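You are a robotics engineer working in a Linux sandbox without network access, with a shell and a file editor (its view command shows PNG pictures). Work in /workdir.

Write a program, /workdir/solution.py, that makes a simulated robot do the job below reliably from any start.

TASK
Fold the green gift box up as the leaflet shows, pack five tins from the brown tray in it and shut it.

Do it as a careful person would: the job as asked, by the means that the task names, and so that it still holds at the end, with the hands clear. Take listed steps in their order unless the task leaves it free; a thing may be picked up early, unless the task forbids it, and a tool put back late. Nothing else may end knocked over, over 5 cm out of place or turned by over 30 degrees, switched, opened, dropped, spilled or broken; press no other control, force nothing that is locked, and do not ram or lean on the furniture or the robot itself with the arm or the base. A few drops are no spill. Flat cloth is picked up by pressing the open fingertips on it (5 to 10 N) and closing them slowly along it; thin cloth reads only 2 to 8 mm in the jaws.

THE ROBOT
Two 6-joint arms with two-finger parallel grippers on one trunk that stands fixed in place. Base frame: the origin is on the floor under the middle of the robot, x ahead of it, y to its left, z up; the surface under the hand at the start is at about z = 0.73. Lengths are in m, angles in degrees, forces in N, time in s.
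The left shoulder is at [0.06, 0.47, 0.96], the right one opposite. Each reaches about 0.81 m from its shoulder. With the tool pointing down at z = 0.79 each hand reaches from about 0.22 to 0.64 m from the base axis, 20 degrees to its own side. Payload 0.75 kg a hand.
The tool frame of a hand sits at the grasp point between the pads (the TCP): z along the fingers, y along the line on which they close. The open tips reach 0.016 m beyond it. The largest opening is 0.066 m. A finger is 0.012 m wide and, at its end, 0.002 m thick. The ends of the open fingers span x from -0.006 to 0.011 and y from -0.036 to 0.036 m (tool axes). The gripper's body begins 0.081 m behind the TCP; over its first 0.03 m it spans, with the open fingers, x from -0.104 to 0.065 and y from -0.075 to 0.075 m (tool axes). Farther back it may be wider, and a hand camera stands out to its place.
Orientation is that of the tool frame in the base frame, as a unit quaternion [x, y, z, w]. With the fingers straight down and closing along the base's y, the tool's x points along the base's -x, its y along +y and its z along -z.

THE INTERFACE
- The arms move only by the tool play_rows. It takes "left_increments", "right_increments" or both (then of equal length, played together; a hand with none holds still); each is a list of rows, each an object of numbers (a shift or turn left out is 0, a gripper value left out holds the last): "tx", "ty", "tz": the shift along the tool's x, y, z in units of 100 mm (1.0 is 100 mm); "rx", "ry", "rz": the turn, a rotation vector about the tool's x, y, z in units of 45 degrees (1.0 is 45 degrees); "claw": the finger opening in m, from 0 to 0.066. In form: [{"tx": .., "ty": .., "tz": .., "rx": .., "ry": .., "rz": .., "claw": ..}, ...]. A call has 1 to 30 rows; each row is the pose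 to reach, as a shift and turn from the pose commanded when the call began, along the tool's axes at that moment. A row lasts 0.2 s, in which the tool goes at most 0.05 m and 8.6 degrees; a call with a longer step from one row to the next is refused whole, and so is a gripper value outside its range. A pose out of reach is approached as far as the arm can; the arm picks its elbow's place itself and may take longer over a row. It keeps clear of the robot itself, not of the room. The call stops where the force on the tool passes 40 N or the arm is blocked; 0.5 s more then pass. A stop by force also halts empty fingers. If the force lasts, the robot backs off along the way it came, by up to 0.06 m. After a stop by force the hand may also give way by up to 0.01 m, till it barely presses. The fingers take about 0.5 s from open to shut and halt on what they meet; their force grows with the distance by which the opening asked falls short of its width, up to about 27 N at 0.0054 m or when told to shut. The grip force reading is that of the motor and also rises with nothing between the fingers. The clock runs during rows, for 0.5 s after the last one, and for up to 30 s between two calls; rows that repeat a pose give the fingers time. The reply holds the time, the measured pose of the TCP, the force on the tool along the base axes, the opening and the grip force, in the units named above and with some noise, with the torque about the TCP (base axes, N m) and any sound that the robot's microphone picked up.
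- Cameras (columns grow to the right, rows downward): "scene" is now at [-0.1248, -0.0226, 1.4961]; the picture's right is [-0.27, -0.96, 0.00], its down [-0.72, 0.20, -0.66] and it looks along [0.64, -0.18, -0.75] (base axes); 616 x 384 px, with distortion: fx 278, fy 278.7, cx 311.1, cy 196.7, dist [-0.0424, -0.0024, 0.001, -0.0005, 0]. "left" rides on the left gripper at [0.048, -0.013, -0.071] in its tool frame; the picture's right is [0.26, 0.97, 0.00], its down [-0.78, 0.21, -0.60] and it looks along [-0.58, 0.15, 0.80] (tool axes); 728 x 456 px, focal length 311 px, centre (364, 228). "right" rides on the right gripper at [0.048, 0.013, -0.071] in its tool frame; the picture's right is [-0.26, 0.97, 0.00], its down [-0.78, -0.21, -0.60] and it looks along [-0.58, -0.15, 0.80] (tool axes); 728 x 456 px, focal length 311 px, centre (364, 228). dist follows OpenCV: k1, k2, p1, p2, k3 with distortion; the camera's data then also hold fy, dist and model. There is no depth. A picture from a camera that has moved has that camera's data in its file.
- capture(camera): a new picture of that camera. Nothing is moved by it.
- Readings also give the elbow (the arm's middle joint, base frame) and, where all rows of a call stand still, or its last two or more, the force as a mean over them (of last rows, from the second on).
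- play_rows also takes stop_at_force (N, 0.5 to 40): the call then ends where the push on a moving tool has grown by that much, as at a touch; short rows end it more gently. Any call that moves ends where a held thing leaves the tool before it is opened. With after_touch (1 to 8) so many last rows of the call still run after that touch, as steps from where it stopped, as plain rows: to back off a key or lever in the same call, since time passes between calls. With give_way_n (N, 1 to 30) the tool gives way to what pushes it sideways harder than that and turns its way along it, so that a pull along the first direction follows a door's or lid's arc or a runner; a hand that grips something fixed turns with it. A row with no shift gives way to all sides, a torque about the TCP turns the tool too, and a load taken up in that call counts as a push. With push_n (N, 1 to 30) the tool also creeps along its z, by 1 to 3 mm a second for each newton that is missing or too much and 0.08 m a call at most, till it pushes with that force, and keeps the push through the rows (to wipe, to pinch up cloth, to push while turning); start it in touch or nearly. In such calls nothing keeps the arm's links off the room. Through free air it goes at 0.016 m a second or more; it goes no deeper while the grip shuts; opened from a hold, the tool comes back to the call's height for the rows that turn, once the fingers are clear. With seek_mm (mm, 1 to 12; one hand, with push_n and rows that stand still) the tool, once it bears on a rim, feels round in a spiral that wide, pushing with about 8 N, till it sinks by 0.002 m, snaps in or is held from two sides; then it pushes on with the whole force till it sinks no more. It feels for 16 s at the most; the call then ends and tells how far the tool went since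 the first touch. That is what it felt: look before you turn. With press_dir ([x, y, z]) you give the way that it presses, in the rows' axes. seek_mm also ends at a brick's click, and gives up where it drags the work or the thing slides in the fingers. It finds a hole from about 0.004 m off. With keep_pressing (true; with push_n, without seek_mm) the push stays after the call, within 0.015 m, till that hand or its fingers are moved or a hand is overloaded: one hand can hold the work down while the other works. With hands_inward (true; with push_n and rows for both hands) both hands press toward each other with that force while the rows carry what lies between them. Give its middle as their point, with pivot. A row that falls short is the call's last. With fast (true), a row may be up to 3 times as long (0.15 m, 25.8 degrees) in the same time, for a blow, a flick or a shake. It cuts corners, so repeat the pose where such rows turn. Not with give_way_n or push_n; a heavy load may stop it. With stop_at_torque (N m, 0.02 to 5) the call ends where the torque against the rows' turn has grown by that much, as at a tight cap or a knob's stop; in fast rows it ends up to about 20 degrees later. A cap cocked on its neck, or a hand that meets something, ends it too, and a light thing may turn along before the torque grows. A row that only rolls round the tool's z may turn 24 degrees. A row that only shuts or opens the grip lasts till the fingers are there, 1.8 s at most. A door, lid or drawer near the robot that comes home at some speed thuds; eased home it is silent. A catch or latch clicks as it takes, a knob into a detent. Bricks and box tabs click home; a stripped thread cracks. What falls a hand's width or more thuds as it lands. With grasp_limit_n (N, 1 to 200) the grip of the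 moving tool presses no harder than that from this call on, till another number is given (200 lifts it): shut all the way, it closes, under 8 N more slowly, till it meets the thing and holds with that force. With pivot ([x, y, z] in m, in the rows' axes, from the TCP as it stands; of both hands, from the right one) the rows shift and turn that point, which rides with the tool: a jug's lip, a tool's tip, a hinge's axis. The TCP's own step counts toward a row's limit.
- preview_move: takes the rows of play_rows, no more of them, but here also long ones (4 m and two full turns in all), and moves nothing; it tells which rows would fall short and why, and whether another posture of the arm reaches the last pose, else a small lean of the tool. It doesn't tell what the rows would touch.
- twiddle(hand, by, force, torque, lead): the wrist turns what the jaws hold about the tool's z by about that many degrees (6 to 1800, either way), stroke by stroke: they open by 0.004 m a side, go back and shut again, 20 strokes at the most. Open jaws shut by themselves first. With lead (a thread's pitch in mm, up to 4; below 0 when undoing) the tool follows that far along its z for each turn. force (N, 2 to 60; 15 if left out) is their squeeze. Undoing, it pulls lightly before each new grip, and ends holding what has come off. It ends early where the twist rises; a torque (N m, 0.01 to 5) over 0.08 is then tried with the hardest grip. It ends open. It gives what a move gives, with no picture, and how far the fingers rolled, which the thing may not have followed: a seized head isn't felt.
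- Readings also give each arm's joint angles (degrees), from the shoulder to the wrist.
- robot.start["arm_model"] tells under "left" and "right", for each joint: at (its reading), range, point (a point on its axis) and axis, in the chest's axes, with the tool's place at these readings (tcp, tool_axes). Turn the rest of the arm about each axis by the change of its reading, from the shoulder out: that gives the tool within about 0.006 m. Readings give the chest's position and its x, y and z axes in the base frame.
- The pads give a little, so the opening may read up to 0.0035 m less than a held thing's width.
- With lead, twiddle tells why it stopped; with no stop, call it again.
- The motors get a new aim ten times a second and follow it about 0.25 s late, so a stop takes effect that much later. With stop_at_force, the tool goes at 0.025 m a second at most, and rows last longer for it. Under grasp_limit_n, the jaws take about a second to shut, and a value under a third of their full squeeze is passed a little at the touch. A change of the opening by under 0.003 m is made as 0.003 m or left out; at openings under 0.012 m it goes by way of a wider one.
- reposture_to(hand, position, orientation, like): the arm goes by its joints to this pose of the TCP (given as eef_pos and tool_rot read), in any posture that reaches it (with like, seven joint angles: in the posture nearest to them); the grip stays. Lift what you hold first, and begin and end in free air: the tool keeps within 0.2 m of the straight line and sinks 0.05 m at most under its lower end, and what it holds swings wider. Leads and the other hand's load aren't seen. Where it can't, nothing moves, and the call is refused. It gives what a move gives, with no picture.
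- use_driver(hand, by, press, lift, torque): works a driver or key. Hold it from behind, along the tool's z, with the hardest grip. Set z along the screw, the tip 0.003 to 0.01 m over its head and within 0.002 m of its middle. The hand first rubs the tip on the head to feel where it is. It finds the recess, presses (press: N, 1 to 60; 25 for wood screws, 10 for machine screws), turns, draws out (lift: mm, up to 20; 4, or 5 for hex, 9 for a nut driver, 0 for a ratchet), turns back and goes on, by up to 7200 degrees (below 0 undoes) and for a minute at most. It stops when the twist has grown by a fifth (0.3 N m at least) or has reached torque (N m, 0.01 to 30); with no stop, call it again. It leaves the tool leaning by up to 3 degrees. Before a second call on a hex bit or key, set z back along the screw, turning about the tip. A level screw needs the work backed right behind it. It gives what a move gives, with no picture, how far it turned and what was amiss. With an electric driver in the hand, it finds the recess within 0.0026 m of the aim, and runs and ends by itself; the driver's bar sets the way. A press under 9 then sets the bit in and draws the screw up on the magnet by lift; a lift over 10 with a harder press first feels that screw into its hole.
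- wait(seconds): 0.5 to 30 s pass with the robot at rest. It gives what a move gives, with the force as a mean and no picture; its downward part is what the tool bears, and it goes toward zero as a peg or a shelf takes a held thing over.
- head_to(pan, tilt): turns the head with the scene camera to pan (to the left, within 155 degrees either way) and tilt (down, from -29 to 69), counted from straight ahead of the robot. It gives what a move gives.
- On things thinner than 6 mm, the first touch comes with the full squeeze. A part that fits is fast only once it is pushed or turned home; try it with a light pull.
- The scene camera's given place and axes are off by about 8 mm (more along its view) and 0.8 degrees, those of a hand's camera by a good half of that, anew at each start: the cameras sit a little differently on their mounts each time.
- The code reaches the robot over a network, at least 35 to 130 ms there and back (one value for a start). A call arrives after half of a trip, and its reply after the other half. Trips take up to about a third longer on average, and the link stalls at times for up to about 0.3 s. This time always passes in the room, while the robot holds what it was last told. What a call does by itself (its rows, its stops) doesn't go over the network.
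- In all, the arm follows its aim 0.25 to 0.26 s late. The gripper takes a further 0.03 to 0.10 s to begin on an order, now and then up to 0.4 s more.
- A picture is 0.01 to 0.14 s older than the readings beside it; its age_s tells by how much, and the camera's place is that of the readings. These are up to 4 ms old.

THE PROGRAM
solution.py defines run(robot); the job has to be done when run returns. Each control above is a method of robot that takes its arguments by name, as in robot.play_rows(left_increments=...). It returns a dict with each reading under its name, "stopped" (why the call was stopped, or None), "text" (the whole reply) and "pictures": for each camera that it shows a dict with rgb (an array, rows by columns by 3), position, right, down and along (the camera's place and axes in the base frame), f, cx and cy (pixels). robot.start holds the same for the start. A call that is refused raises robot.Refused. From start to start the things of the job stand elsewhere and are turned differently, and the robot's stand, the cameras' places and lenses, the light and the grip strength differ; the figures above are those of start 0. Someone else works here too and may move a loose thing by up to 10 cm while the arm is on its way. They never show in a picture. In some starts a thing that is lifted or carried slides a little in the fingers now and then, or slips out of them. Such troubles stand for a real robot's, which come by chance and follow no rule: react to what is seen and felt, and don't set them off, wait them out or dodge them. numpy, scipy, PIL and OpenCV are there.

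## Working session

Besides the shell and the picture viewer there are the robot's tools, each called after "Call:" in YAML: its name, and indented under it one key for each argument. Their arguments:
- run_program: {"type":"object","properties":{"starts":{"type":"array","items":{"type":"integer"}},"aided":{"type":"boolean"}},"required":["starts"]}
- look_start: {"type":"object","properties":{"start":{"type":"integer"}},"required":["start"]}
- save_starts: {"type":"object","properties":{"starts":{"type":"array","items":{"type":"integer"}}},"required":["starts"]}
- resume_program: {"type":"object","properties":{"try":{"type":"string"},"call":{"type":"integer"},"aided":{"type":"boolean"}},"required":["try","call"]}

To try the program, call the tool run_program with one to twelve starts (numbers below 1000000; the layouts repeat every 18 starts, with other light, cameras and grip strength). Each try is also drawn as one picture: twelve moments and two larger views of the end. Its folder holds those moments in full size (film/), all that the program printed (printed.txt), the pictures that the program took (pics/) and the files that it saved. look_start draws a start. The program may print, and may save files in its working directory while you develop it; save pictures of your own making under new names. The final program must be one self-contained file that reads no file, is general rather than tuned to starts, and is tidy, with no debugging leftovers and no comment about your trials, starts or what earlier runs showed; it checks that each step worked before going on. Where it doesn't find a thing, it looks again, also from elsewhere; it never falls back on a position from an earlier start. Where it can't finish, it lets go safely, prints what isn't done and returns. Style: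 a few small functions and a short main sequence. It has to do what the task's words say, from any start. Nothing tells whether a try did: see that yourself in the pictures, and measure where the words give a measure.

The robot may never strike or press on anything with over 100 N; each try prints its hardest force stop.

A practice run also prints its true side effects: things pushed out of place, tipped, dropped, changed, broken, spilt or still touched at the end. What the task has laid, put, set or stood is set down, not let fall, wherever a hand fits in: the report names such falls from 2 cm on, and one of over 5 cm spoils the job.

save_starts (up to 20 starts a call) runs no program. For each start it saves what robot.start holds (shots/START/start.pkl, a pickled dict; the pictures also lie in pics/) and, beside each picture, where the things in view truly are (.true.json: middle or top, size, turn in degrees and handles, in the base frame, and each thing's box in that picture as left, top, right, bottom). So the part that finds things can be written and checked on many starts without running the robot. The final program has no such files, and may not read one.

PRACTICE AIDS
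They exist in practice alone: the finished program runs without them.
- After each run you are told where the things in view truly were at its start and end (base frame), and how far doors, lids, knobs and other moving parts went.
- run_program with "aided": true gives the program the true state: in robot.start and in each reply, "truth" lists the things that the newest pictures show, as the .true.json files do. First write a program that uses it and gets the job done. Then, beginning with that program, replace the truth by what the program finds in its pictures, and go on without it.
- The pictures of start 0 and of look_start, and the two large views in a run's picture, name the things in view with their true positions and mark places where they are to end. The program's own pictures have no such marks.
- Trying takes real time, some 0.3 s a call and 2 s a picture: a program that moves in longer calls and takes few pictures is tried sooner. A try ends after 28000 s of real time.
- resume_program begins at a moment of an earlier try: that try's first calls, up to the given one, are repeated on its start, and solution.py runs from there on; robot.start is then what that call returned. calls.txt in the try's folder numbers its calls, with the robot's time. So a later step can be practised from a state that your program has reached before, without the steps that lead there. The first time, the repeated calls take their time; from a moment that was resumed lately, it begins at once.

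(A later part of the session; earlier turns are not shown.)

```bash
cd /workdir && wc -l src/*.py dev/*.py && cat src/a_core.py
```

```text
   342 src/a_core.py
   172 src/b_vision.py
   171 src/c_box.py
   200 src/d_room.py
   479 src/e_steps.py
   104 src/f_lid.py
   133 src/g_tins.py
   103 src/h_setup.py
     6 dev/all.py
    13 dev/e1.py
    27 dev/e2.py
    22 dev/e3.py
   111 dev/harness.py
    30 dev/kin.py
    39 dev/lib.py
    35 dev/lib0.py
    15 dev/plan.py
    58 dev/pnp.py
    23 dev/util.py
    22 dev/x1.py
     5 dev/x10.py
    38 dev/x11.py
     8 dev/x12.py
    32 dev/x13.py
     8 dev/x14.py
     9 dev/x15.py
     7 dev/x16.py
    22 dev/x2.py
    21 dev/x3.py
    25 dev/x4.py
    21 dev/x5.py
    35 dev/x6.py
    32 dev/x7.py
     8 dev/x8.py
     7 dev/x9.py
  2383 total
"""Folds a mailer box, packs five tins into it and shuts it.

Lengths are in mm and angles in degrees; joint angles alone are in radians. Poses are 4x4 matrices.
A hand's pose is that of the point midway between the ends of its fingers.
"""
from contextlib import suppress
from itertools import product

import cv2
import numpy as np
from scipy.ndimage import map_coordinates
from scipy.optimize import minimize
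from scipy.spatial.transform import Rotation

TABLE = 730.0
DEG = np.pi / 180


class Failed(Exception):
    """A step of the job could not be done."""


class Slipped(Failed):
    """A move ended because something left the fingers."""


def attempt():
    """For a step whose outcome is looked at afterwards."""
    return suppress(Failed)


# ---------------------------------------------------------------- geometry

def shift(x=0.0, y=0.0, z=0.0):
    pose = np.eye(4)
    pose[:3, 3] = x, y, z
    return pose


def turn(x=0.0, y=0.0, z=0.0):
    pose = np.eye(4)
    pose[:3, :3] = cv2.Rodrigues(np.array([x, y, z]) * DEG)[0]
    return pose


def nudge(six):
    return shift(*six[:3]) @ turn(*six[3:])


inv = np.linalg.inv
norm = np.linalg.norm


def apply(pose, points):
    moved = np.asarray(points, float) @ np.swapaxes(pose[..., :3, :3], -1, -2)
    return moved + (pose[:3, 3] if pose.ndim == 2 else pose[..., None, :3, 3])


def between(a, b):
    """Shift and rotation vector that lead from pose a to pose b, in the outer axes."""
    return np.r_[b[:3, 3] - a[:3, 3], Rotation.from_matrix(b[:3, :3] @ a[:3, :3].T).as_rotvec() / DEG]


def blend(a, b, share):
    step = between(a, b) * share
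    pose = turn(*step[3:]) @ a
    pose[:3, 3] = a[:3, 3] + step[:3]
    return pose


def steps(a, b, mm, degrees):
    step = between(a, b)
    return max(1, int(np.ceil(max(norm(step[:3]) / mm, norm(step[3:]) / degrees))))


# ---------------------------------------------------------------- the arms

LINKS = [(0, 0, 0), (59.55, 0, 300), (0, 0, 200), (0, 0, 100), (0, 0, 105), (0, 0, 95)]
AXES = [2, 1, 1, 2, 1, 2]
MASSES = np.array([0, 1.0, 0.32, 0.41, 0.12, 0.75])
LIMITS = np.array([[-175, -104, 2, -175, -105, -175], [175, 70, 178, 175, 126, 175]]) * DEG
STIFFNESS = np.array([43, 265, 227, 50, 50, 10])
FINGER_ENDS = shift(3, 0, 16)
# Spread of an arm's errors: joint zeros, sag per load, link lengths, its stand, its camera's mount.
ARM_SPREAD = np.r_[np.array([1, 0.7, 0.7, 2.5, 2, 3]) * DEG, np.array([0.01, 0.04, 0.08, 0.3, 0.2, 1]) * DEG,
                   1.5, 1.5, 10, 10, 4, 0.5, 0.5, 1, 5, 5, 8, 0.5, 0.5, 0.5]


def chain(q, stretch=(0, 0)):
    """Hand pose, joint places and joint axes, counted from the shoulder."""
    axes, places, rot, at = [], [], np.eye(3), np.zeros(3)
    for angle, axis, link, extra in zip(q, AXES, LINKS, (0, *stretch, 0, 0, 0)):
        c, s = np.cos(angle), np.sin(angle)
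        axes.append(rot[:, axis])
        places.append(at)
        rot = rot @ ([[c, -s, 0], [s, c, 0], [0, 0, 1]] if axis == 2 else [[c, 0, s], [0, 1, 0], [-s, 0, c]])
        at = at + rot @ link + rot[:, 2] * extra
    pose = shift(*at)
    pose[:3, :3] = rot
    return pose @ FINGER_ENDS, np.array(places), np.array(axes)


def jacobian(q):
    pose, places, axes = chain(q)
    return np.vstack([np.cross(axes, pose[:3, 3] - places).T, axes.T / DEG])


def weight_torques(q):
    _, places, axes = chain(q)
    middles = (places + np.vstack([places[1:], places[5]])) / 2
    levers = np.cumsum((middles * MASSES[:, None])[::-1], 0)[::-1] - places * np.cumsum(MASSES[::-1])[::-1, None]
    return 9.81e-3 * (levers[:, 0] * axes[:, 1] - levers[:, 1] * axes[:, 0])


class Arm:
    """One arm, with a model of its errors and of how its soft joints trail their aims."""

    def __init__(self, name, reading):
        self.name = name
        self.side = 1 if name == "left" else -1
        self.shoulder = shift(60, 470 * self.side, 960)
        self.errors = np.zeros(len(ARM_SPREAD))
        self.read(reading)
        self.goal = self.q
        self.aim = self.nominal(self.q)
        self.claw = self.width
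        self.way = np.zeros(6)
        self.astray = False
        self.mount = shift(44.8, -12.8 * self.side, -86.7) @ turn(z=165.1 * self.side) @ turn(y=36.64) @ turn(z=-90)
        # Lag of each joint, in degrees, per term of lag_terms; refined by a Kalman filter as the arm moves.
        self.lag = np.array([[0, 0, 0.18, 0], [0, -0.06, 0.1, 0.11], [0, 0.03, 0.15, 0.11],
                             [0, 0, 0.25, 0], [0, 0, 0.23, 0], [0, 0, 0.22, 0]])
        self.lag_spread = np.array([np.diag(s) ** 2 for s in (
            [0.1, 0, 0.05, 0], [0.2, 0.06, 0.1, 0.03], [0.2, 0.1, 0.1, 0.04],
            [0.3, 1, 0.06, 0.1], [0.3, 1, 0.06, 0.1], [0.3, 1, 0.06, 0])])

    def read(self, reading):
        """Takes the joints from the reading, refined by the more finely given tool pose."""
        flip = -self.side
        q = np.delete(reading[self.name + "_joint angles"], 2) * DEG * [flip, 1, 1, flip, 1, flip]
        tool = shift(*np.multiply(reading[self.name + "_eef_pos"], 1000))
        tool[:3, :3] = Rotation.from_quat(reading[self.name + "_tool_rot"]).as_matrix()
        miss = between(self.nominal(q), tool @ FINGER_ENDS)
        self.q = q + np.linalg.lstsq(np.vstack([jacobian(q), np.eye(6) * 2 / DEG]), np.r_[miss, np.zeros(6)])[0]
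        self.width = reading[self.name + "_width"] * 1000
        self.force = np.array(reading[self.name + "_contact_force"])

    def holds(self):
        return self.width > 0.8

    def nominal(self, q):
        return self.shoulder @ chain(q)[0]

    def pose(self, q=None, errors=None):
        """Where the hand truly is."""
        q = self.q if q is None else q
        e = self.errors if errors is None else errors
        return self.shoulder @ nudge(e[14:20]) @ chain(q + e[:6] + e[6:12] * weight_torques(q), e[12:14])[0]

    def camera_mount(self, errors=None):
        e = self.errors if errors is None else errors
        return shift(*e[20:23]) @ self.mount @ turn(*e[23:])

    def solve(self, pose, near=None):
        """Joints that put the hand at the pose, with the wrist bent as it is at near; None where there are none."""
        q = self.solve_nominal(pose, near)
        wanted = pose
        for _ in range(4):
            true = self.solve_nominal(wanted, q)
            q = true - self.errors[:6] - self.errors[6:12] * weight_torques(q)
            wanted = pose @ inv(self.pose(q)) @ self.nominal(true)
        inside = np.all((q > LIMITS[0] + 2 * DEG) & (q < LIMITS[1] - 2 * DEG))
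        return q if inside and norm(between(self.pose(q), pose)) < 1 else None

    def solve_nominal(self, pose, near):
        return min(self.postures(pose)[0], key=lambda q: abs(q[3] - (0 if near is None else near[3])))

    def postures(self, poses):
        """The joints of a faultless arm for the poses, for both ways of bending the wrist, and the reach to spare."""
        local = inv(self.shoulder) @ poses @ inv(FINGER_ENDS)
        x, y, z = np.moveaxis(local[..., :3, 3] - 200 * local[..., :3, 2], -1, 0)
        upper, crook = np.hypot(59.55, 300), np.arctan2(59.55, 300)
        far = np.sqrt(x * x + y * y + z * z)
        span = far.clip(50, 600)
        waist = np.arctan2(y, x)
        shoulder = np.arctan2(np.hypot(x, y), z) - np.arccos((upper**2 + span**2 - 300**2) / (2 * upper * span)) - crook
        elbow = np.arccos((span**2 - upper**2 - 300**2) / (600 * upper)) + crook
        rot = np.moveaxis(local, (-2, -1), (0, 1))
        out, across = np.cos(waist) * rot[0] + np.sin(waist) * rot[1], np.cos(waist) * rot[1] - np.sin(waist) * rot[0]
        c, s = np.cos(shoulder + elbow), np.sin(shoulder + elbow)
        down, along = c * out - s * rot[2], s * out + c * rot[2]
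        return np.array([np.stack([waist, shoulder, elbow, np.arctan2(way * across[2], way * down[2]),
                                   way * np.arccos(along[2].clip(-1, 1)), np.arctan2(way * along[1], -way * along[0])], -1)
                         for way in (1, -1)]), 600 - far

    def joint_path(self, a, b):
        count = max(steps(self.pose(a), self.pose(b), 35, 7), int(abs(a - b).max() / DEG / 7))
        return np.linspace(a, b, count + 1)[1:]

    @staticmethod
    def lag_terms(q, way, relief=0.0):
        load = weight_torques(q)
        return np.stack([np.ones(6), load, way, way * abs(load + relief)], 1)

    def aims(self, path, force):
        """The poses to command so that the joints come to follow the path while the hand exerts the force."""
        aims = []
        for q in path:
            self.way = np.clip(self.way + (q - self.goal) / (0.05 * DEG), -1, 1)
            relief = -force @ jacobian(q)[:3] / 1000
            way = self.way * np.where(self.way * relief > 1, 0.3, 1)
            lag = (self.lag * self.lag_terms(q, way, relief)).sum(1) * DEG
            aims.append(self.nominal(q + lag - relief / STIFFNESS))
            self.goal = q
        return aims

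    def wanting(self):
        """The force that would take the hand from where it is to its goal."""
        levers = jacobian(self.q)[:3]
        return np.linalg.solve(levers / STIFFNESS @ levers.T / 1000 + 0.5 * np.eye(3), levers @ (self.goal - self.q))

    def learn(self, before):
        """Learns the lag from the joints that have just moved freely."""
        lags = (self.solve_nominal(self.aim, self.q) - self.q) / DEG
        for j, terms in enumerate(self.lag_terms(self.q, self.way)):
            if (self.q[j] - before[j]) * self.way[j] > 0.15 * DEG and abs(lags[j]) < 4:
                self.lag_spread[j][0, 0] += 0.05**2
                gain = self.lag_spread[j] @ terms / (terms @ self.lag_spread[j] @ terms + 0.2**2)
                self.lag[j] += gain * (lags[j] - self.lag[j] @ terms)
                self.lag_spread[j] -= np.outer(gain, terms @ self.lag_spread[j])


class Rig:
    """The robot: both arms and the cameras."""

    def __init__(self, robot):
        self.robot = robot
        self.left, self.right = self.arms = Arm("left", robot.start), Arm("right", robot.start)
        self.head_errors = np.zeros(6)
        self.aside = self.box = self.room = None
        self.clicks = 0

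    def other(self, arm):
        return self.arms[arm is self.left]

    def play(self, arm, path, claws=None, free=True, press=0.0, push=(0, 0), **options):
        """Leads the arm along a path of joint angles, one a row, pressing down and pushing sideways (newtons)."""
        rows, last, claw = [], arm.aim, arm.claw
        for aim, wanted in zip(arm.aims(path, np.array([*push[:2], -press])), claws or [claw] * len(path)):
            claw = claw if abs(wanted - claw) < 3 and 0.1 < wanted < 65.9 else wanted
            count = steps(last, aim, 44, 8.3)
            rows += [(blend(last, aim, (i + 1) / count), claw) for i in range(count)]
            last = aim
        before = arm.q
        for first in range(0, len(rows), 30):
            part = rows[first:first + 30]
            moves = [between(np.eye(4), FINGER_ENDS @ inv(arm.aim) @ aim @ inv(FINGER_ENDS)) for aim, _ in part]
            increments = [dict(zip(("tx", "ty", "tz", "rx", "ry", "rz"), np.r_[move[:3] / 100, move[3:] / 45].tolist()))
                          for move in moves]
            for row, (_, claw) in zip(increments, part):
                if claw != arm.claw:
                    row["claw"], arm.claw = min(float(claw) / 1000, 0.066), claw
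            self.reply = self.robot.play_rows(**{arm.name + "_increments": increments}, **options)
            arm.aim = part[-1][0]
            self.check(arm)
        if free and not press and not arm.astray:
            arm.learn(before)

    def read(self):
        for arm in self.arms:
            arm.read(self.reply)
        self.clicks += sum(line.count("click") for line in self.reply["text"].splitlines() if line.startswith("heard"))

    def check(self, arm):
        """Takes in the reply to a move of that arm. A stop leaves both arms aiming at where they are."""
        self.read()
        why = self.reply["stopped"]
        if why:
            for each in self.arms:
                each.goal, each.aim = each.q, each.nominal(each.q)
            arm.claw = arm.width
            raise (Slipped if "left the tool" in why else Failed)(f"the {arm.name} arm: {why}")
        if "out of reach" in self.reply["text"]:
            arm.aim = arm.nominal(arm.q + arm.solve_nominal(arm.aim, arm.q) - arm.goal)
            arm.goal, arm.astray = arm.q, True
            raise Failed(f"the {arm.name} arm fell short")

    def move(self, arm, *poses, claw=None, pace=8, free=True, **options):
        """Moves the hand straight from pose to pose, pace mm a row. A pose may be a pair with an opening."""
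        path, claws, q, last = [], [], arm.goal, arm.pose(arm.goal)
        opening = arm.claw if claw is None else claw
        for pose in poses:
            pose, wanted = pose if isinstance(pose, tuple) else (pose, opening)
            count = steps(last, pose, pace, min(pace * 0.75, 6))
            for share in np.arange(1, count + 1) / count:
                q, before = arm.solve(blend(last, pose, share), q), q
                if q is None:
                    raise Failed(f"the {arm.name} hand cannot reach {pose[:3, 3].round()}")
                rows = 1 + int(abs(q - before).max() / DEG / 10)
                path.extend(np.linspace(before, q, rows + 1)[1:])
                claws += [opening + (wanted - opening) * share] * rows
            last, opening = pose, wanted
        self.play(arm, path, claws, free, **options)

    def swing(self, arm, goal, claw=None):
        """Turns the joints straight to the goal.

        Rows cannot lead the wrist past its straight posture, nor an arm whose aim is not known exactly.
        """
        path = list(arm.joint_path(arm.q, goal))
        if arm.astray or min(abs(q[4]) for q in path) < 12 * DEG:
            tool, flip = arm.nominal(goal) @ inv(FINGER_ENDS), -arm.side
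            with suppress(self.robot.Refused):
                self.reply = self.robot.reposture_to(
                    hand=arm.name, position=(tool[:3, 3] / 1000).tolist(),
                    orientation=Rotation.from_matrix(tool[:3, :3]).as_quat().tolist(),
                    like=np.insert(goal * [flip, 1, 1, flip, 1, flip] / DEG, 2, 0).tolist())
                arm.goal, arm.aim, arm.astray, path = goal, arm.nominal(goal), False, []
                self.check(arm)
        self.play(arm, path + [goal], [arm.claw if claw is None else claw] * (len(path) + 1))

    def settle(self, arm, pose, within=1.3, tries=3):
        """Corrects the hand until it rests at the pose."""
        for _ in range(tries):
            if norm(between(arm.pose(), pose)[:3]) < within:
                return
            arm.goal = arm.q
            self.play(arm, [arm.solve(pose, arm.q)] * 2)

    def wait(self, seconds):
        if seconds:
            self.reply = self.robot.wait(seconds=float(seconds))
            self.read()

    def look(self, arm=None):
        """A picture from that arm's camera, or else from the head's."""
        name = arm.name if arm else "scene"
        view = View(self.robot.capture(camera=name)["pictures"][name])
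        view.pose = arm.pose() @ arm.camera_mount() if arm else view.pose @ nudge(self.head_errors)
        return view
```

```bash
cd /workdir && cat src/e_steps.py
```

```text
# ---------------------------------------------------------------- poses of a hand on the box

def hand(x, y, z, yaw, lean_x=0.0, lean_y=0.0):
    """A hand that points down, its camera facing yaw, its wrist leaning so many degrees towards +x and +y."""
    return shift(x, y, z) @ turn(-lean_y, lean_x) @ turn(z=yaw) @ turn(y=180)


def pressing(u, v, yaw, lean, height=0.0):
    """Both fingertips on the flat card."""
    return shift(u, v, CARD + 5 * abs(np.sin(lean * DEG)) + height) @ turn(z=yaw) @ turn(y=180 + lean)


class Grip:
    """Poses of a hand whose fingers close across a panel.

    The panel's slope counts from flat, the hand's roll from upright towards the inside.
    """

    def __init__(self, box, name, lean, yaw, along):
        a, b, *others = PANELS[name][1]
        line = (b - a) / norm(b - a)
        self.crease = shift(*(a + b) / 2 + line * along)
        self.crease[:3, :2] = np.c_[np.cross(line, (0, 0, 1)), line]
        self.width = -apply(inv(self.crease), others)[:, 0].min()
        self.wrist = shift(z=5 * abs(np.sin(lean * DEG))) @ turn(x=lean) @ turn(z=yaw) @ turn(y=180)
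        self.box, self.name = box, name

    def lookout(self):
        return self.crease @ shift(25, 0, 115) @ self.wrist @ shift(x=25)

    def pinch(self, inset, roll, opening, height=0.0):
        """The inner fingertip on the card, so far inside the crease."""
        height += CARD / 2 + 2.1 * np.sin(max(roll, 0) * DEG)
        return self.crease @ shift(inset, 0, height) @ turn(y=roll) @ shift(-opening / 2) @ self.wrist

    def edge(self, slope, **folds):
        """The panel's free edge. Of several creases, the one that is folded most is taken to give way."""
        state, creases = {**self.box.state, **folds}, CREASES.get(self.name, [self.name])
        state[max(creases[-2:], key=state.get)] += slope - sum(state[name] for name in creases)
        return self.box.frame(self.name, state) @ self.crease @ shift(-self.width, 0, -CARD / 2)

    def fork(self, slope, roll, depth, opening, **folds):
        """The panel's edge against the outer finger, so deep between the fingers."""
        return self.edge(slope, **folds) @ turn(y=roll - slope) @ shift(opening / 2 + depth / 10, 0, -depth) @ self.wrist

    def push(self, slope, roll, depth, opening):
        """The outer fingertip on the panel's outside, so far from its edge."""
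        return self.edge(slope) @ shift(depth) @ turn(y=roll - slope) @ shift(opening / 2) @ self.wrist

    def ear(self, angle, height=0.0):
        """Astride the upper edge of an ear."""
        far, back = np.sign(self.crease[:2, 3])
        spot = shift(far * (116 + height), back * 122, CARD / 2) @ turn(y=90 * far)
        return self.box.frame(self.name, {self.name: angle}) @ spot @ self.wrist

    def curl(self, front, over, roll, gap):
        """The inner fingertip on the lining's outside and the outer one so far off the wall; with that opening.

        Rim and lining together are folded by the angle over.
        """
        rim = max(over / 6, over - 122)
        spot = self.box.frame("lining", {"front": front, "rim": rim, "lining": over - rim}) @ self.crease @ shift(-37, 0, -1.5)
        opening = np.clip((spot[1, 3] + 93 + gap) / np.cos(roll * DEG), 9, 66)
        return spot @ turn(y=roll - front - over) @ shift(-opening / 2) @ self.wrist, opening

    def clamp(self, height, roll=0.0):
        """Astride the finished front wall."""
        return shift(self.crease[0, 3], WALL, height) @ turn(z=90) @ turn(y=roll) @ self.wrist


WALL = -88.2
STATIONS = {"near side": (0, 55, -55), "far side": (0, 55, -55), "near wing": (15, -15, 45), "far wing": (-15, 15, -45),
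            "flap": (0, 40, -40), "lining": (0, 15, -15)}


def grips(box, name, leans=(0, 12, -12, 25, -25)):
    return [Grip(box, name, *way) for way in product(leans, (90, -90), STATIONS.get(name, [0]))]


# ---------------------------------------------------------------- handling the box

def lead(rig, arm, *poses, **options):
    """Moves the hand through poses that are given on the box."""
    box = rig.box.pose()
    rig.move(arm, *[(box @ each[0], each[1]) if isinstance(each, tuple) else box @ each for each in poses], **options)


def follow(rig, arm, *poses):
    """The same against a load, making up step by step for what the soft joints yield."""
    force = np.zeros(3)
    for pose in poses:
        for _ in range(3):
            with suppress(Slipped):
                lead(rig, arm, pose, free=False, push=force[:2], press=-force[2])
                tell(rig, arm, 'f' + str(force.round()))
                force = np.clip(force + arm.wanting(), -10, 10)
                if norm(between(arm.pose(), arm.pose(arm.goal))[:3]) < 5:
                    break
        tell(rig, arm, 'curl')


def survey(rig, arm=None, slid=6.0):
    """Measures the box with the head's camera and that arm's. Gives the head's view."""
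    views = [rig.look(each) for each in dict.fromkeys((arm, None))]
    for size in (slid, 25, 50):
        rig.box.measure(views, size)
        rig.misses = [rig.box.mismatch(view) for view in views]
        if max(rig.misses) < 2:
            break
    rig.box.loose = {}
    return views[-1]


def reach_for(rig, arm, ways, claw=66):
    """Brings the hand to the start of the best of the ways."""
    way, joints = choose(rig, arm, ways)
    start = rig.box.pose() @ ways[way][0]
    if steps(arm.pose(), start, 25, 12) > 1 or abs(joints - arm.q).max() > 1:
        travel(rig, arm, start, joints, claw)
    return way


def approach(rig, arm, ways):
    """The same, with a look at the box from there."""
    before = arm.q
    way = reach_for(rig, arm, ways)
    if arm.q is not before:
        survey(rig, arm)
    return way


def look_over(rig):
    """Surveys the box with a hand above the loose panels."""
    u, v, _ = np.mean([apply(rig.box.frame(name), PANELS[name][1]).mean(0) for name in rig.box.loose], 0)
    reach_for(rig, rig.left, {way: [pressing(u, v, *way) @ shift(z=-190)] * 2
                              for way in product(range(0, 360, 45), (15, 0, -15, 30))})
    survey(rig, rig.left, 12)


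def hold_ways(spots, start=(0, 0, 110)):
    return {spot: [shift(*start) @ pressing(*spot), pressing(*spot)] for spot in spots}


def bear_on(rig, arm, pose, force, push=(0, 0)):
    """Presses down at the pose, less hard if the reading comes near the robot's limit. Gives the force used."""
    used = min(force, 8)
    while True:
        lead(rig, arm, pose, pace=5, press=used, push=np.multiply(push, used > 8))
        tell(rig, arm, f'bear{used:.0f}')
        more = min(force - used, (29 - norm(arm.force)) / 1.5)
        if more < 2:
            return used
        used += more


def hold_down(rig, arm, ways, force):
    spot = approach(rig, arm, ways)
    lead(rig, arm, shift(z=10) @ pressing(*spot), claw=20, pace=20)
    bear_on(rig, arm, pressing(*spot), force)
    return pressing(*spot)


def hold_for(rig, arm, holds, force, ways, *tasks):
    """Holds the box down in such a way that the other hand can work along one of the ways."""
    make_room(rig, (arm, holds), (rig.other(arm), ways), *tasks)
    holds = sparing(rig, arm, holds, ways)
    if room_for(rig, arm, holds, alone=False) < min(ROOMY, room_for(rig, arm, holds)):
        park(rig, rig.other(arm))
    return hold_down(rig, arm, holds, force)


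def withdraw(rig, arm, *poses, **options):
    """Moves the hand away from what it touches, and goes on if the robot stops at that."""
    with attempt():
        return rig.move(arm, *poses, pace=18, free=False, **options)
    rig.move(arm, poses[-1], pace=18, free=False, **options)


def let_go(rig, arm, height=100):
    withdraw(rig, arm, shift(z=10) @ arm.pose(), shift(z=height) @ arm.pose())


def stand_back(rig):
    """Lets go of everything and takes both hands away, the higher one first."""
    for arm in sorted(rig.arms, key=lambda arm: -arm.pose()[2, 3]):
        pose = arm.pose()
        height = pose[2, 3] - TABLE
        with attempt():
            if height < 100:
                rig.move(arm, shift(z=5) @ pose, claw=min(arm.width + 14, 66), free=False, grasp_limit_n=200)
        for level in (110, 170, 250):
            with attempt():
                if height < level:
                    rig.move(arm, shift(z=level - height) @ pose, pace=20, free=False)
        with attempt():
            park(rig, arm)


def take(rig, arm, grip):
    """Shuts the fingers on a raised panel. Gives the hand's roll and how deep the panel lies between them."""
    slope = rig.box.slope(grip.name)
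    roll = max(slope - 90, -8 if slope < 25 else -13)
    depth = min(grip.edge(slope)[2, 3] - 2, 18)
    askew = (roll + 90 - slope) * DEG
    opening = depth * (np.tan(askew) - 0.1) + CARD / np.cos(askew)
    ready = grip.fork(slope, roll, depth, opening + 4)
    lead(rig, arm, ready @ shift(z=-depth - 15), ready, claw=opening + 16, pace=18)
    rig.settle(arm, rig.box.pose() @ ready, within=1.5 if depth < 18 else 3)
    tell(rig, arm, 'in', grip)
    lead(rig, arm, ready, shift(z=3 * askew) @ ready, claw=0, free=False)
    return roll, depth


def release(rig, arm, opening):
    withdraw(rig, arm, arm.pose(), arm.pose() @ shift(z=-35), claw=opening)


def slide_box(rig, place):
    """Slides the box over the table: by a side that stands, or else with the fingertips on its bottom."""
    stages = [blend(np.eye(4), inv(rig.box.pose()) @ on_table(*place), share) for share in (0, 0.5, 1)]
    ways = {grip: [grip.lookout(), grip.fork(77, -13, 18, 2)] for name in rig.box.standing() for grip in grips(rig.box, name)}
    ways = ways or hold_ways((0, v, yaw, lean) for lean in (0, 20, -20) for v in (60, 20) for yaw in range(0, 360, 45))
    ways = {way: [above, *(stage @ on for stage in stages), stages[-1] @ above] for way, (above, on) in ways.items()}
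    arm = max(rig.arms, key=lambda arm: min(ROOMY, room_for(rig, arm, ways)))
    park(rig, rig.other(arm))
    if rig.box.standing():
        grip = approach(rig, arm, ways)
        held = grip.fork(rig.box.slope(grip.name), *take(rig, arm, grip), 0)
        lead(rig, arm, *[stage @ held for stage in stages[1:]], pace=10)
        rig.box.put(arm.pose() @ inv(held))
        release(rig, arm, 30)
    else:
        held, way = hold_down(rig, arm, ways, 8), (place - rig.box.place())[:2]
        lead(rig, arm, stages[-1] @ held, pace=10, press=8, push=4 * way / (norm(way) + 5))
        rig.box.put(arm.pose() @ inv(held))
        let_go(rig, arm, 50)
    rig.move(arm, shift(z=65) @ arm.pose(), claw=66, pace=25)
    survey(rig, arm, slid=10)
    if arm is rig.right:
        park(rig, arm)


def make_room(rig, *tasks):
    """Slides the box to where the hands have room for the tasks, if need be. Tells whether it did."""
    for slides in range(3):
        place = best_place(rig, tasks)
        if place is None:
            return slides > 0
        slide_box(rig, place)
    return True


# ---------------------------------------------------------------- raising a panel from the table

SPAN = 63.0


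def pinch_ways(box, name):
    return {grip: [grip.lookout(), *(grip.pinch(SPAN - grip.width, roll, 66) for roll in (-3, 15, 37))]
            for grip in grips(box, name, (0, 10, -10))}


def bend_ways(box, name):
    start = [(14, -8, 9, 24)] * int(box.slope(name) < 25) + [(max(box.slope(name), 36), -13, 18, 14)]
    end = (135, 46, 18, 2) if name in (*SIDES, "lining") else (168, 47, 12, 2)
    return {grip: [grip.lookout(), *(grip.fork(*each) for each in (*start, (100, 15, 18, 2), end))]
            for grip in grips(box, name)}


def pinch_up(rig, arm, grip):
    """Lifts a panel that lies flat: one finger presses beside its crease, the other takes its edge along.

    A crease yields more easily when bent slowly. Tells whether the edge stayed on the finger.
    """
    inset, raised = SPAN - grip.width, grip.edge(rig.box.slope(grip.name))[2, 3]

    def rolled(roll):
        c, s = inset * np.cos(roll * DEG), inset * np.sin(roll * DEG)
        return grip.pinch(inset, roll, c + np.sqrt(grip.width**2 - (s + CARD / 2 + raised) ** 2))

    above = grip.pinch(inset, -2.1, 66, 6)
    lead(rig, arm, shift(z=15) @ above, above, claw=66, pace=20)
    rig.settle(arm, rig.box.pose() @ above)
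    with suppress(Failed):
        press, push = bear_on(rig, arm, grip.pinch(inset, -2.1, 66), 26), 4 * (rig.box.pose() @ grip.crease)[:2, 0]
        lead(rig, arm, *[grip.pinch(inset, -2.1, SPAN - 2)] * 2, claw=46, grasp_limit_n=15, press=press, push=push)
        for first, last, squeeze in ((-1.5, 6, 15), (6.5, 14, 15), (15, 24, 12), (25, 35, 9)):
            tell(rig, arm, 'sq', grip)
            press += min(0, 30 - norm(arm.force))
            if arm.width > 51:
                lead(rig, arm, *map(rolled, np.linspace(first, last, 12)), grasp_limit_n=squeeze, press=press, push=push)
    tell(rig, arm, 'rolled', grip)
    pose = arm.pose()
    held = arm.width > 51 and abs(pose[2, 1]) > 0.35
    withdraw(rig, arm, shift(z=5) @ pose, (shift(z=12) @ pose, 66), (shift(z=20) @ pose, 66))
    withdraw(rig, arm, shift(z=35) @ pose, claw=66, grasp_limit_n=200)
    return held


def press_over(rig, arm, grip, top, seconds):
    """Presses a panel, held by its faces and leaning far inwards, down to the slope top."""
    lead(rig, arm, *[grip.push(slope, 45, 12, opening) for slope, opening in ((138, 3), (148, 5), (158, 7))],
         press=12, grasp_limit_n=12, pace=5)
    tell(rig, arm, 'over', grip)
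    lead(rig, arm, (grip.push(160, 35, 12, 14), 14), *[(grip.push(top, 0, 12, 28), 28)] * 2, press=12)
    rig.wait(seconds)
    tell(rig, arm, 'top', grip)
    lead(rig, arm, *[grip.push(slope, 0, 12, 28) for slope in (140, 115, 85)], free=False, grasp_limit_n=200)


def bend(rig, arm, grip, top, seconds):
    """Takes a raised panel between the fingers and bends it on; with a deep grip as far as the slope top."""
    roll, depth = take(rig, arm, grip)
    for rolls in ((roll + 5, 5), np.linspace(5, min(top - 91, 46), 4)[1:])[int(arm.width < 2.5):]:
        askew = np.arctan2(max(arm.width - 2, 0), depth + 2) / DEG
        if arm.holds():
            lead(rig, arm, *[grip.fork(roll + 90 - askew, roll, depth, arm.width) for roll in rolls], free=False)
    tell(rig, arm, 'roll', grip)
    held = arm.holds()
    if held and depth > 14 and top > 140:
        press_over(rig, arm, grip, top, seconds)
    else:
        rig.wait(seconds * (held and depth > 14))
        lead(rig, arm, grip.fork(100 - askew, 10, depth, arm.width), free=False)
    release(rig, arm, 50)
    return held


def raise_panel(rig, name, least, top, seconds):
    """Folds a panel until it stays at the least slope, by holding it bent to the slope top for a while."""
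    arm, held = rig.left, False
    for _ in range(10):
        slope, creases = rig.box.slope(name), CREASES.get(name, [name])
        if slope >= least:
            return
        flat = not held and slope < 22
        make_room(rig, (arm, bend_ways(rig.box, name)), *[(arm, pinch_ways(rig.box, name))] * int(flat))
        grip = approach(rig, arm, (pinch_ways if flat else bend_ways)(rig.box, name))
        rig.box.loose = dict.fromkeys(creases, (max(slope - 8, 0), 116) if len(creases) == 1 else (0, 50))
        held = pinch_up(rig, arm, grip) if flat else bend(rig, arm, grip, top, seconds)
        lead(rig, arm, grip.lookout(), claw=66, pace=25)
        if flat and len(creases) == 1:
            rig.box.loose[name] = 14 * held, 34
        survey(rig, arm)
    raise Failed(f"the {name} does not come up")


# ---------------------------------------------------------------- ears and front wall

def ear_ways(box, name):
    return {grip: [grip.ear(box.state[name], 90), *map(grip.ear, np.linspace(box.state[name], 140, 5)), grip.ear(95, 90)]
            for grip in grips(box, name, (0, 12, -12))}


FRONT_HOLDS = hold_ways((u, -180, -90 * way, lean * way) for way in (1, -1) for lean in (45, 35) for u in (0, 35, -35))


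def turn_ear(rig, name):
    """Turns an ear in while the other hand keeps the box from turning with it."""
    arm, angle = rig.left, rig.box.state[name]
    hold_for(rig, rig.right, FRONT_HOLDS, 12, ear_ways(rig.box, name))
    grip = approach(rig, arm, ear_ways(rig.box, name))
    rig.box.loose = {name: (0, 100)}
    lead(rig, arm, grip.ear(angle, 35), grip.ear(angle), claw=24, pace=18)
    lead(rig, arm, grip.ear(angle), claw=0, free=False)
    tell(rig, arm, 'sq')
    if arm.holds():
        lead(rig, arm, *map(grip.ear, np.linspace(angle, 140, 13)[1:]), free=False)
        rig.wait(15)
        tell(rig, arm, 'top')
        angle = 95
        lead(rig, arm, *map(grip.ear, (123, 106, angle)), free=False)
        rig.box.state[name] = 82 if arm.holds() else 40
    release(rig, arm, 24)
    lead(rig, arm, grip.ear(angle, 90), claw=66, pace=25)
    let_go(rig, rig.right, 110)
    rig.box.loose = {name: (rig.box.state[name] - 30, 100)}
    survey(rig, arm)


def fold_ears(rig):
    for name in EARS * 3:
        if rig.box.state[name] < 72:
            turn_ear(rig, name)
    park(rig, rig.right)
    if min(rig.box.state[name] for name in EARS) < 72:
        raise Failed("an ear does not stay in")


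# Stages of rolling the front wall over the ears, as Grip.curl takes them.
CURL = ((35, 52, -42, 200), (50, 64, -42, 200), (65, 71, -42, 40), (77, 80, -34, 30), (84, 95, -18, 12),
        (86, 112, -8, 8), (88, 129, -2, 5), (90, 144, 0, 2), (90, 158, 0, 0), (90, 172, 0, 0))
INSIDE_HOLDS = hold_ways((0, 10, 90 * way + aside, lean * way)
                         for way, lean in ((1, 35), (1, 45), (-1, 50)) for aside in (0, 15, -15))
CREST_PRESSES = hold_ways(((u, -85, 90 * way + aside, lean * way, 48) for aside in (0, -20, 20)
                           for lean in (22, 12, 30, 36) for u in (50, 68) for way in (1, -1)), (0, 25, 32))


def wall_grips(box):
    return [Grip(box, "lining", lean, yaw, 35) for lean in (0, -12, -25) for yaw in (90, -90)]


def curl_ways(box):
    return {grip: [grip.lookout(), grip.fork(77, -13, 18, 2, front=0), grip.fork(90, 0, 18, 2, front=70),
                   shift(0, -25) @ grip.curl(*CURL[0])[0], *(grip.curl(*stage)[0] for stage in CURL[1::2])]
            for grip in wall_grips(box)}


def lift_front(rig, grip):
    """Breaks the front wall's crease by lifting the wall by its lining."""
    arm = rig.right
    take(rig, arm, grip)
    follow(rig, arm, *[grip.fork(80 + front / 7, front / 7 - 10, 18, 2, front=front) for front in (15, 35, 55, 72)])
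    rig.wait(5)
    lead(rig, arm, grip.fork(85, -5, 18, 2, front=37), free=False)
    if not arm.holds():
        raise Failed("the lining slipped out")
    release(rig, arm, 40)
    rig.box.state.update(front=37, rim=8, lining=37)


def curl_front(rig, grip):
    """Pushes the lining over the ears with one finger and squeezes the doubled wall."""
    arm, state = rig.right, rig.box.state
    over = state["rim"] + state["lining"]
    stages = [stage for stage in CURL if stage[1] > min(over, 125)]
    slope = rig.box.slope("lining") * DEG
    start = shift(0, -25 * np.sin(slope), -25 * np.cos(slope)) @ grip.curl(state["front"], over, stages[0][2], 200)[0]
    lead(rig, arm, shift(z=40) @ start, start, claw=66, pace=20)
    follow(rig, arm, *[grip.curl(*stage) for stage in stages], (grip.clamp(17), 0))
    if not 6 < arm.width < 14:
        raise Failed("the front wall is not between the fingers")
    state.update(front=90, rim=60, lining=120)


def click_tabs(rig):
    """One hand presses on the wall's top while the other strokes the lining down, until the tabs click."""
    left, right = rig.arms
    let_go(rig, left, 70)
    spot = reach_for(rig, left, CREST_PRESSES, claw=3)
    for aside in (0, 2, -2):
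        rig.box.put(rig.box.pose() @ shift(y=(inv(rig.box.pose()) @ right.pose())[1, 3] - WALL))
        crest, clamp = shift(y=aside) @ pressing(*spot), right.pose()
        lead(rig, left, shift(z=22) @ crest, shift(z=10) @ crest, claw=3, pace=15)
        rig.settle(left, rig.box.pose() @ shift(z=10) @ crest)
        bear_on(rig, left, crest, 28, push=-3 * rig.box.pose()[:2, 1])
        for squeeze, press in ((8, 12), (8, 18), (6, 18), (6, 22), (200, 12)):
            with suppress(Slipped):
                rig.move(right, *[shift(z=-3) @ clamp] * 3, press=press, free=False, grasp_limit_n=squeeze)
            tell(rig, right, 'top')
        if rig.clicks:
            rig.move(right, right.pose(), claw=30, free=False)
            rig.wait(20)
            tell(rig, right, 'top')
            break
        rig.move(right, *[shift(z=3) @ clamp] * 2, press=-8, free=False, grasp_limit_n=5)
        let_go(rig, left, 20)


def fold_front(rig):
    """Stands the front wall up and rolls its lining over the ears."""
    raise_panel(rig, "lining", 35, 120, 0)
    hold_for(rig, rig.left, INSIDE_HOLDS, 18, curl_ways(rig.box), (rig.left, CREST_PRESSES))
    grip = approach(rig, rig.right, curl_ways(rig.box))
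    rig.box.loose = {"front": (0, 90), "rim": (0, 90), "lining": (0, 100)}
    if rig.box.state["front"] < 25:
        lift_front(rig, grip)
    rig.clicks = 0
    curl_front(rig, grip)
    click_tabs(rig)
    if not rig.clicks:
        raise Failed("the tabs did not click")
    rig.box.state.update(dict.fromkeys([*SIDES, "near front ear", "far front ear", *CREASES["lining"]], 89.5))
    rig.box.loose = {}
    let_go(rig, rig.left, 70)
    lead(rig, rig.right, grip.clamp(70), (grip.clamp(130), 66), pace=20)
    survey(rig, rig.right)
    park(rig, rig.right)
```

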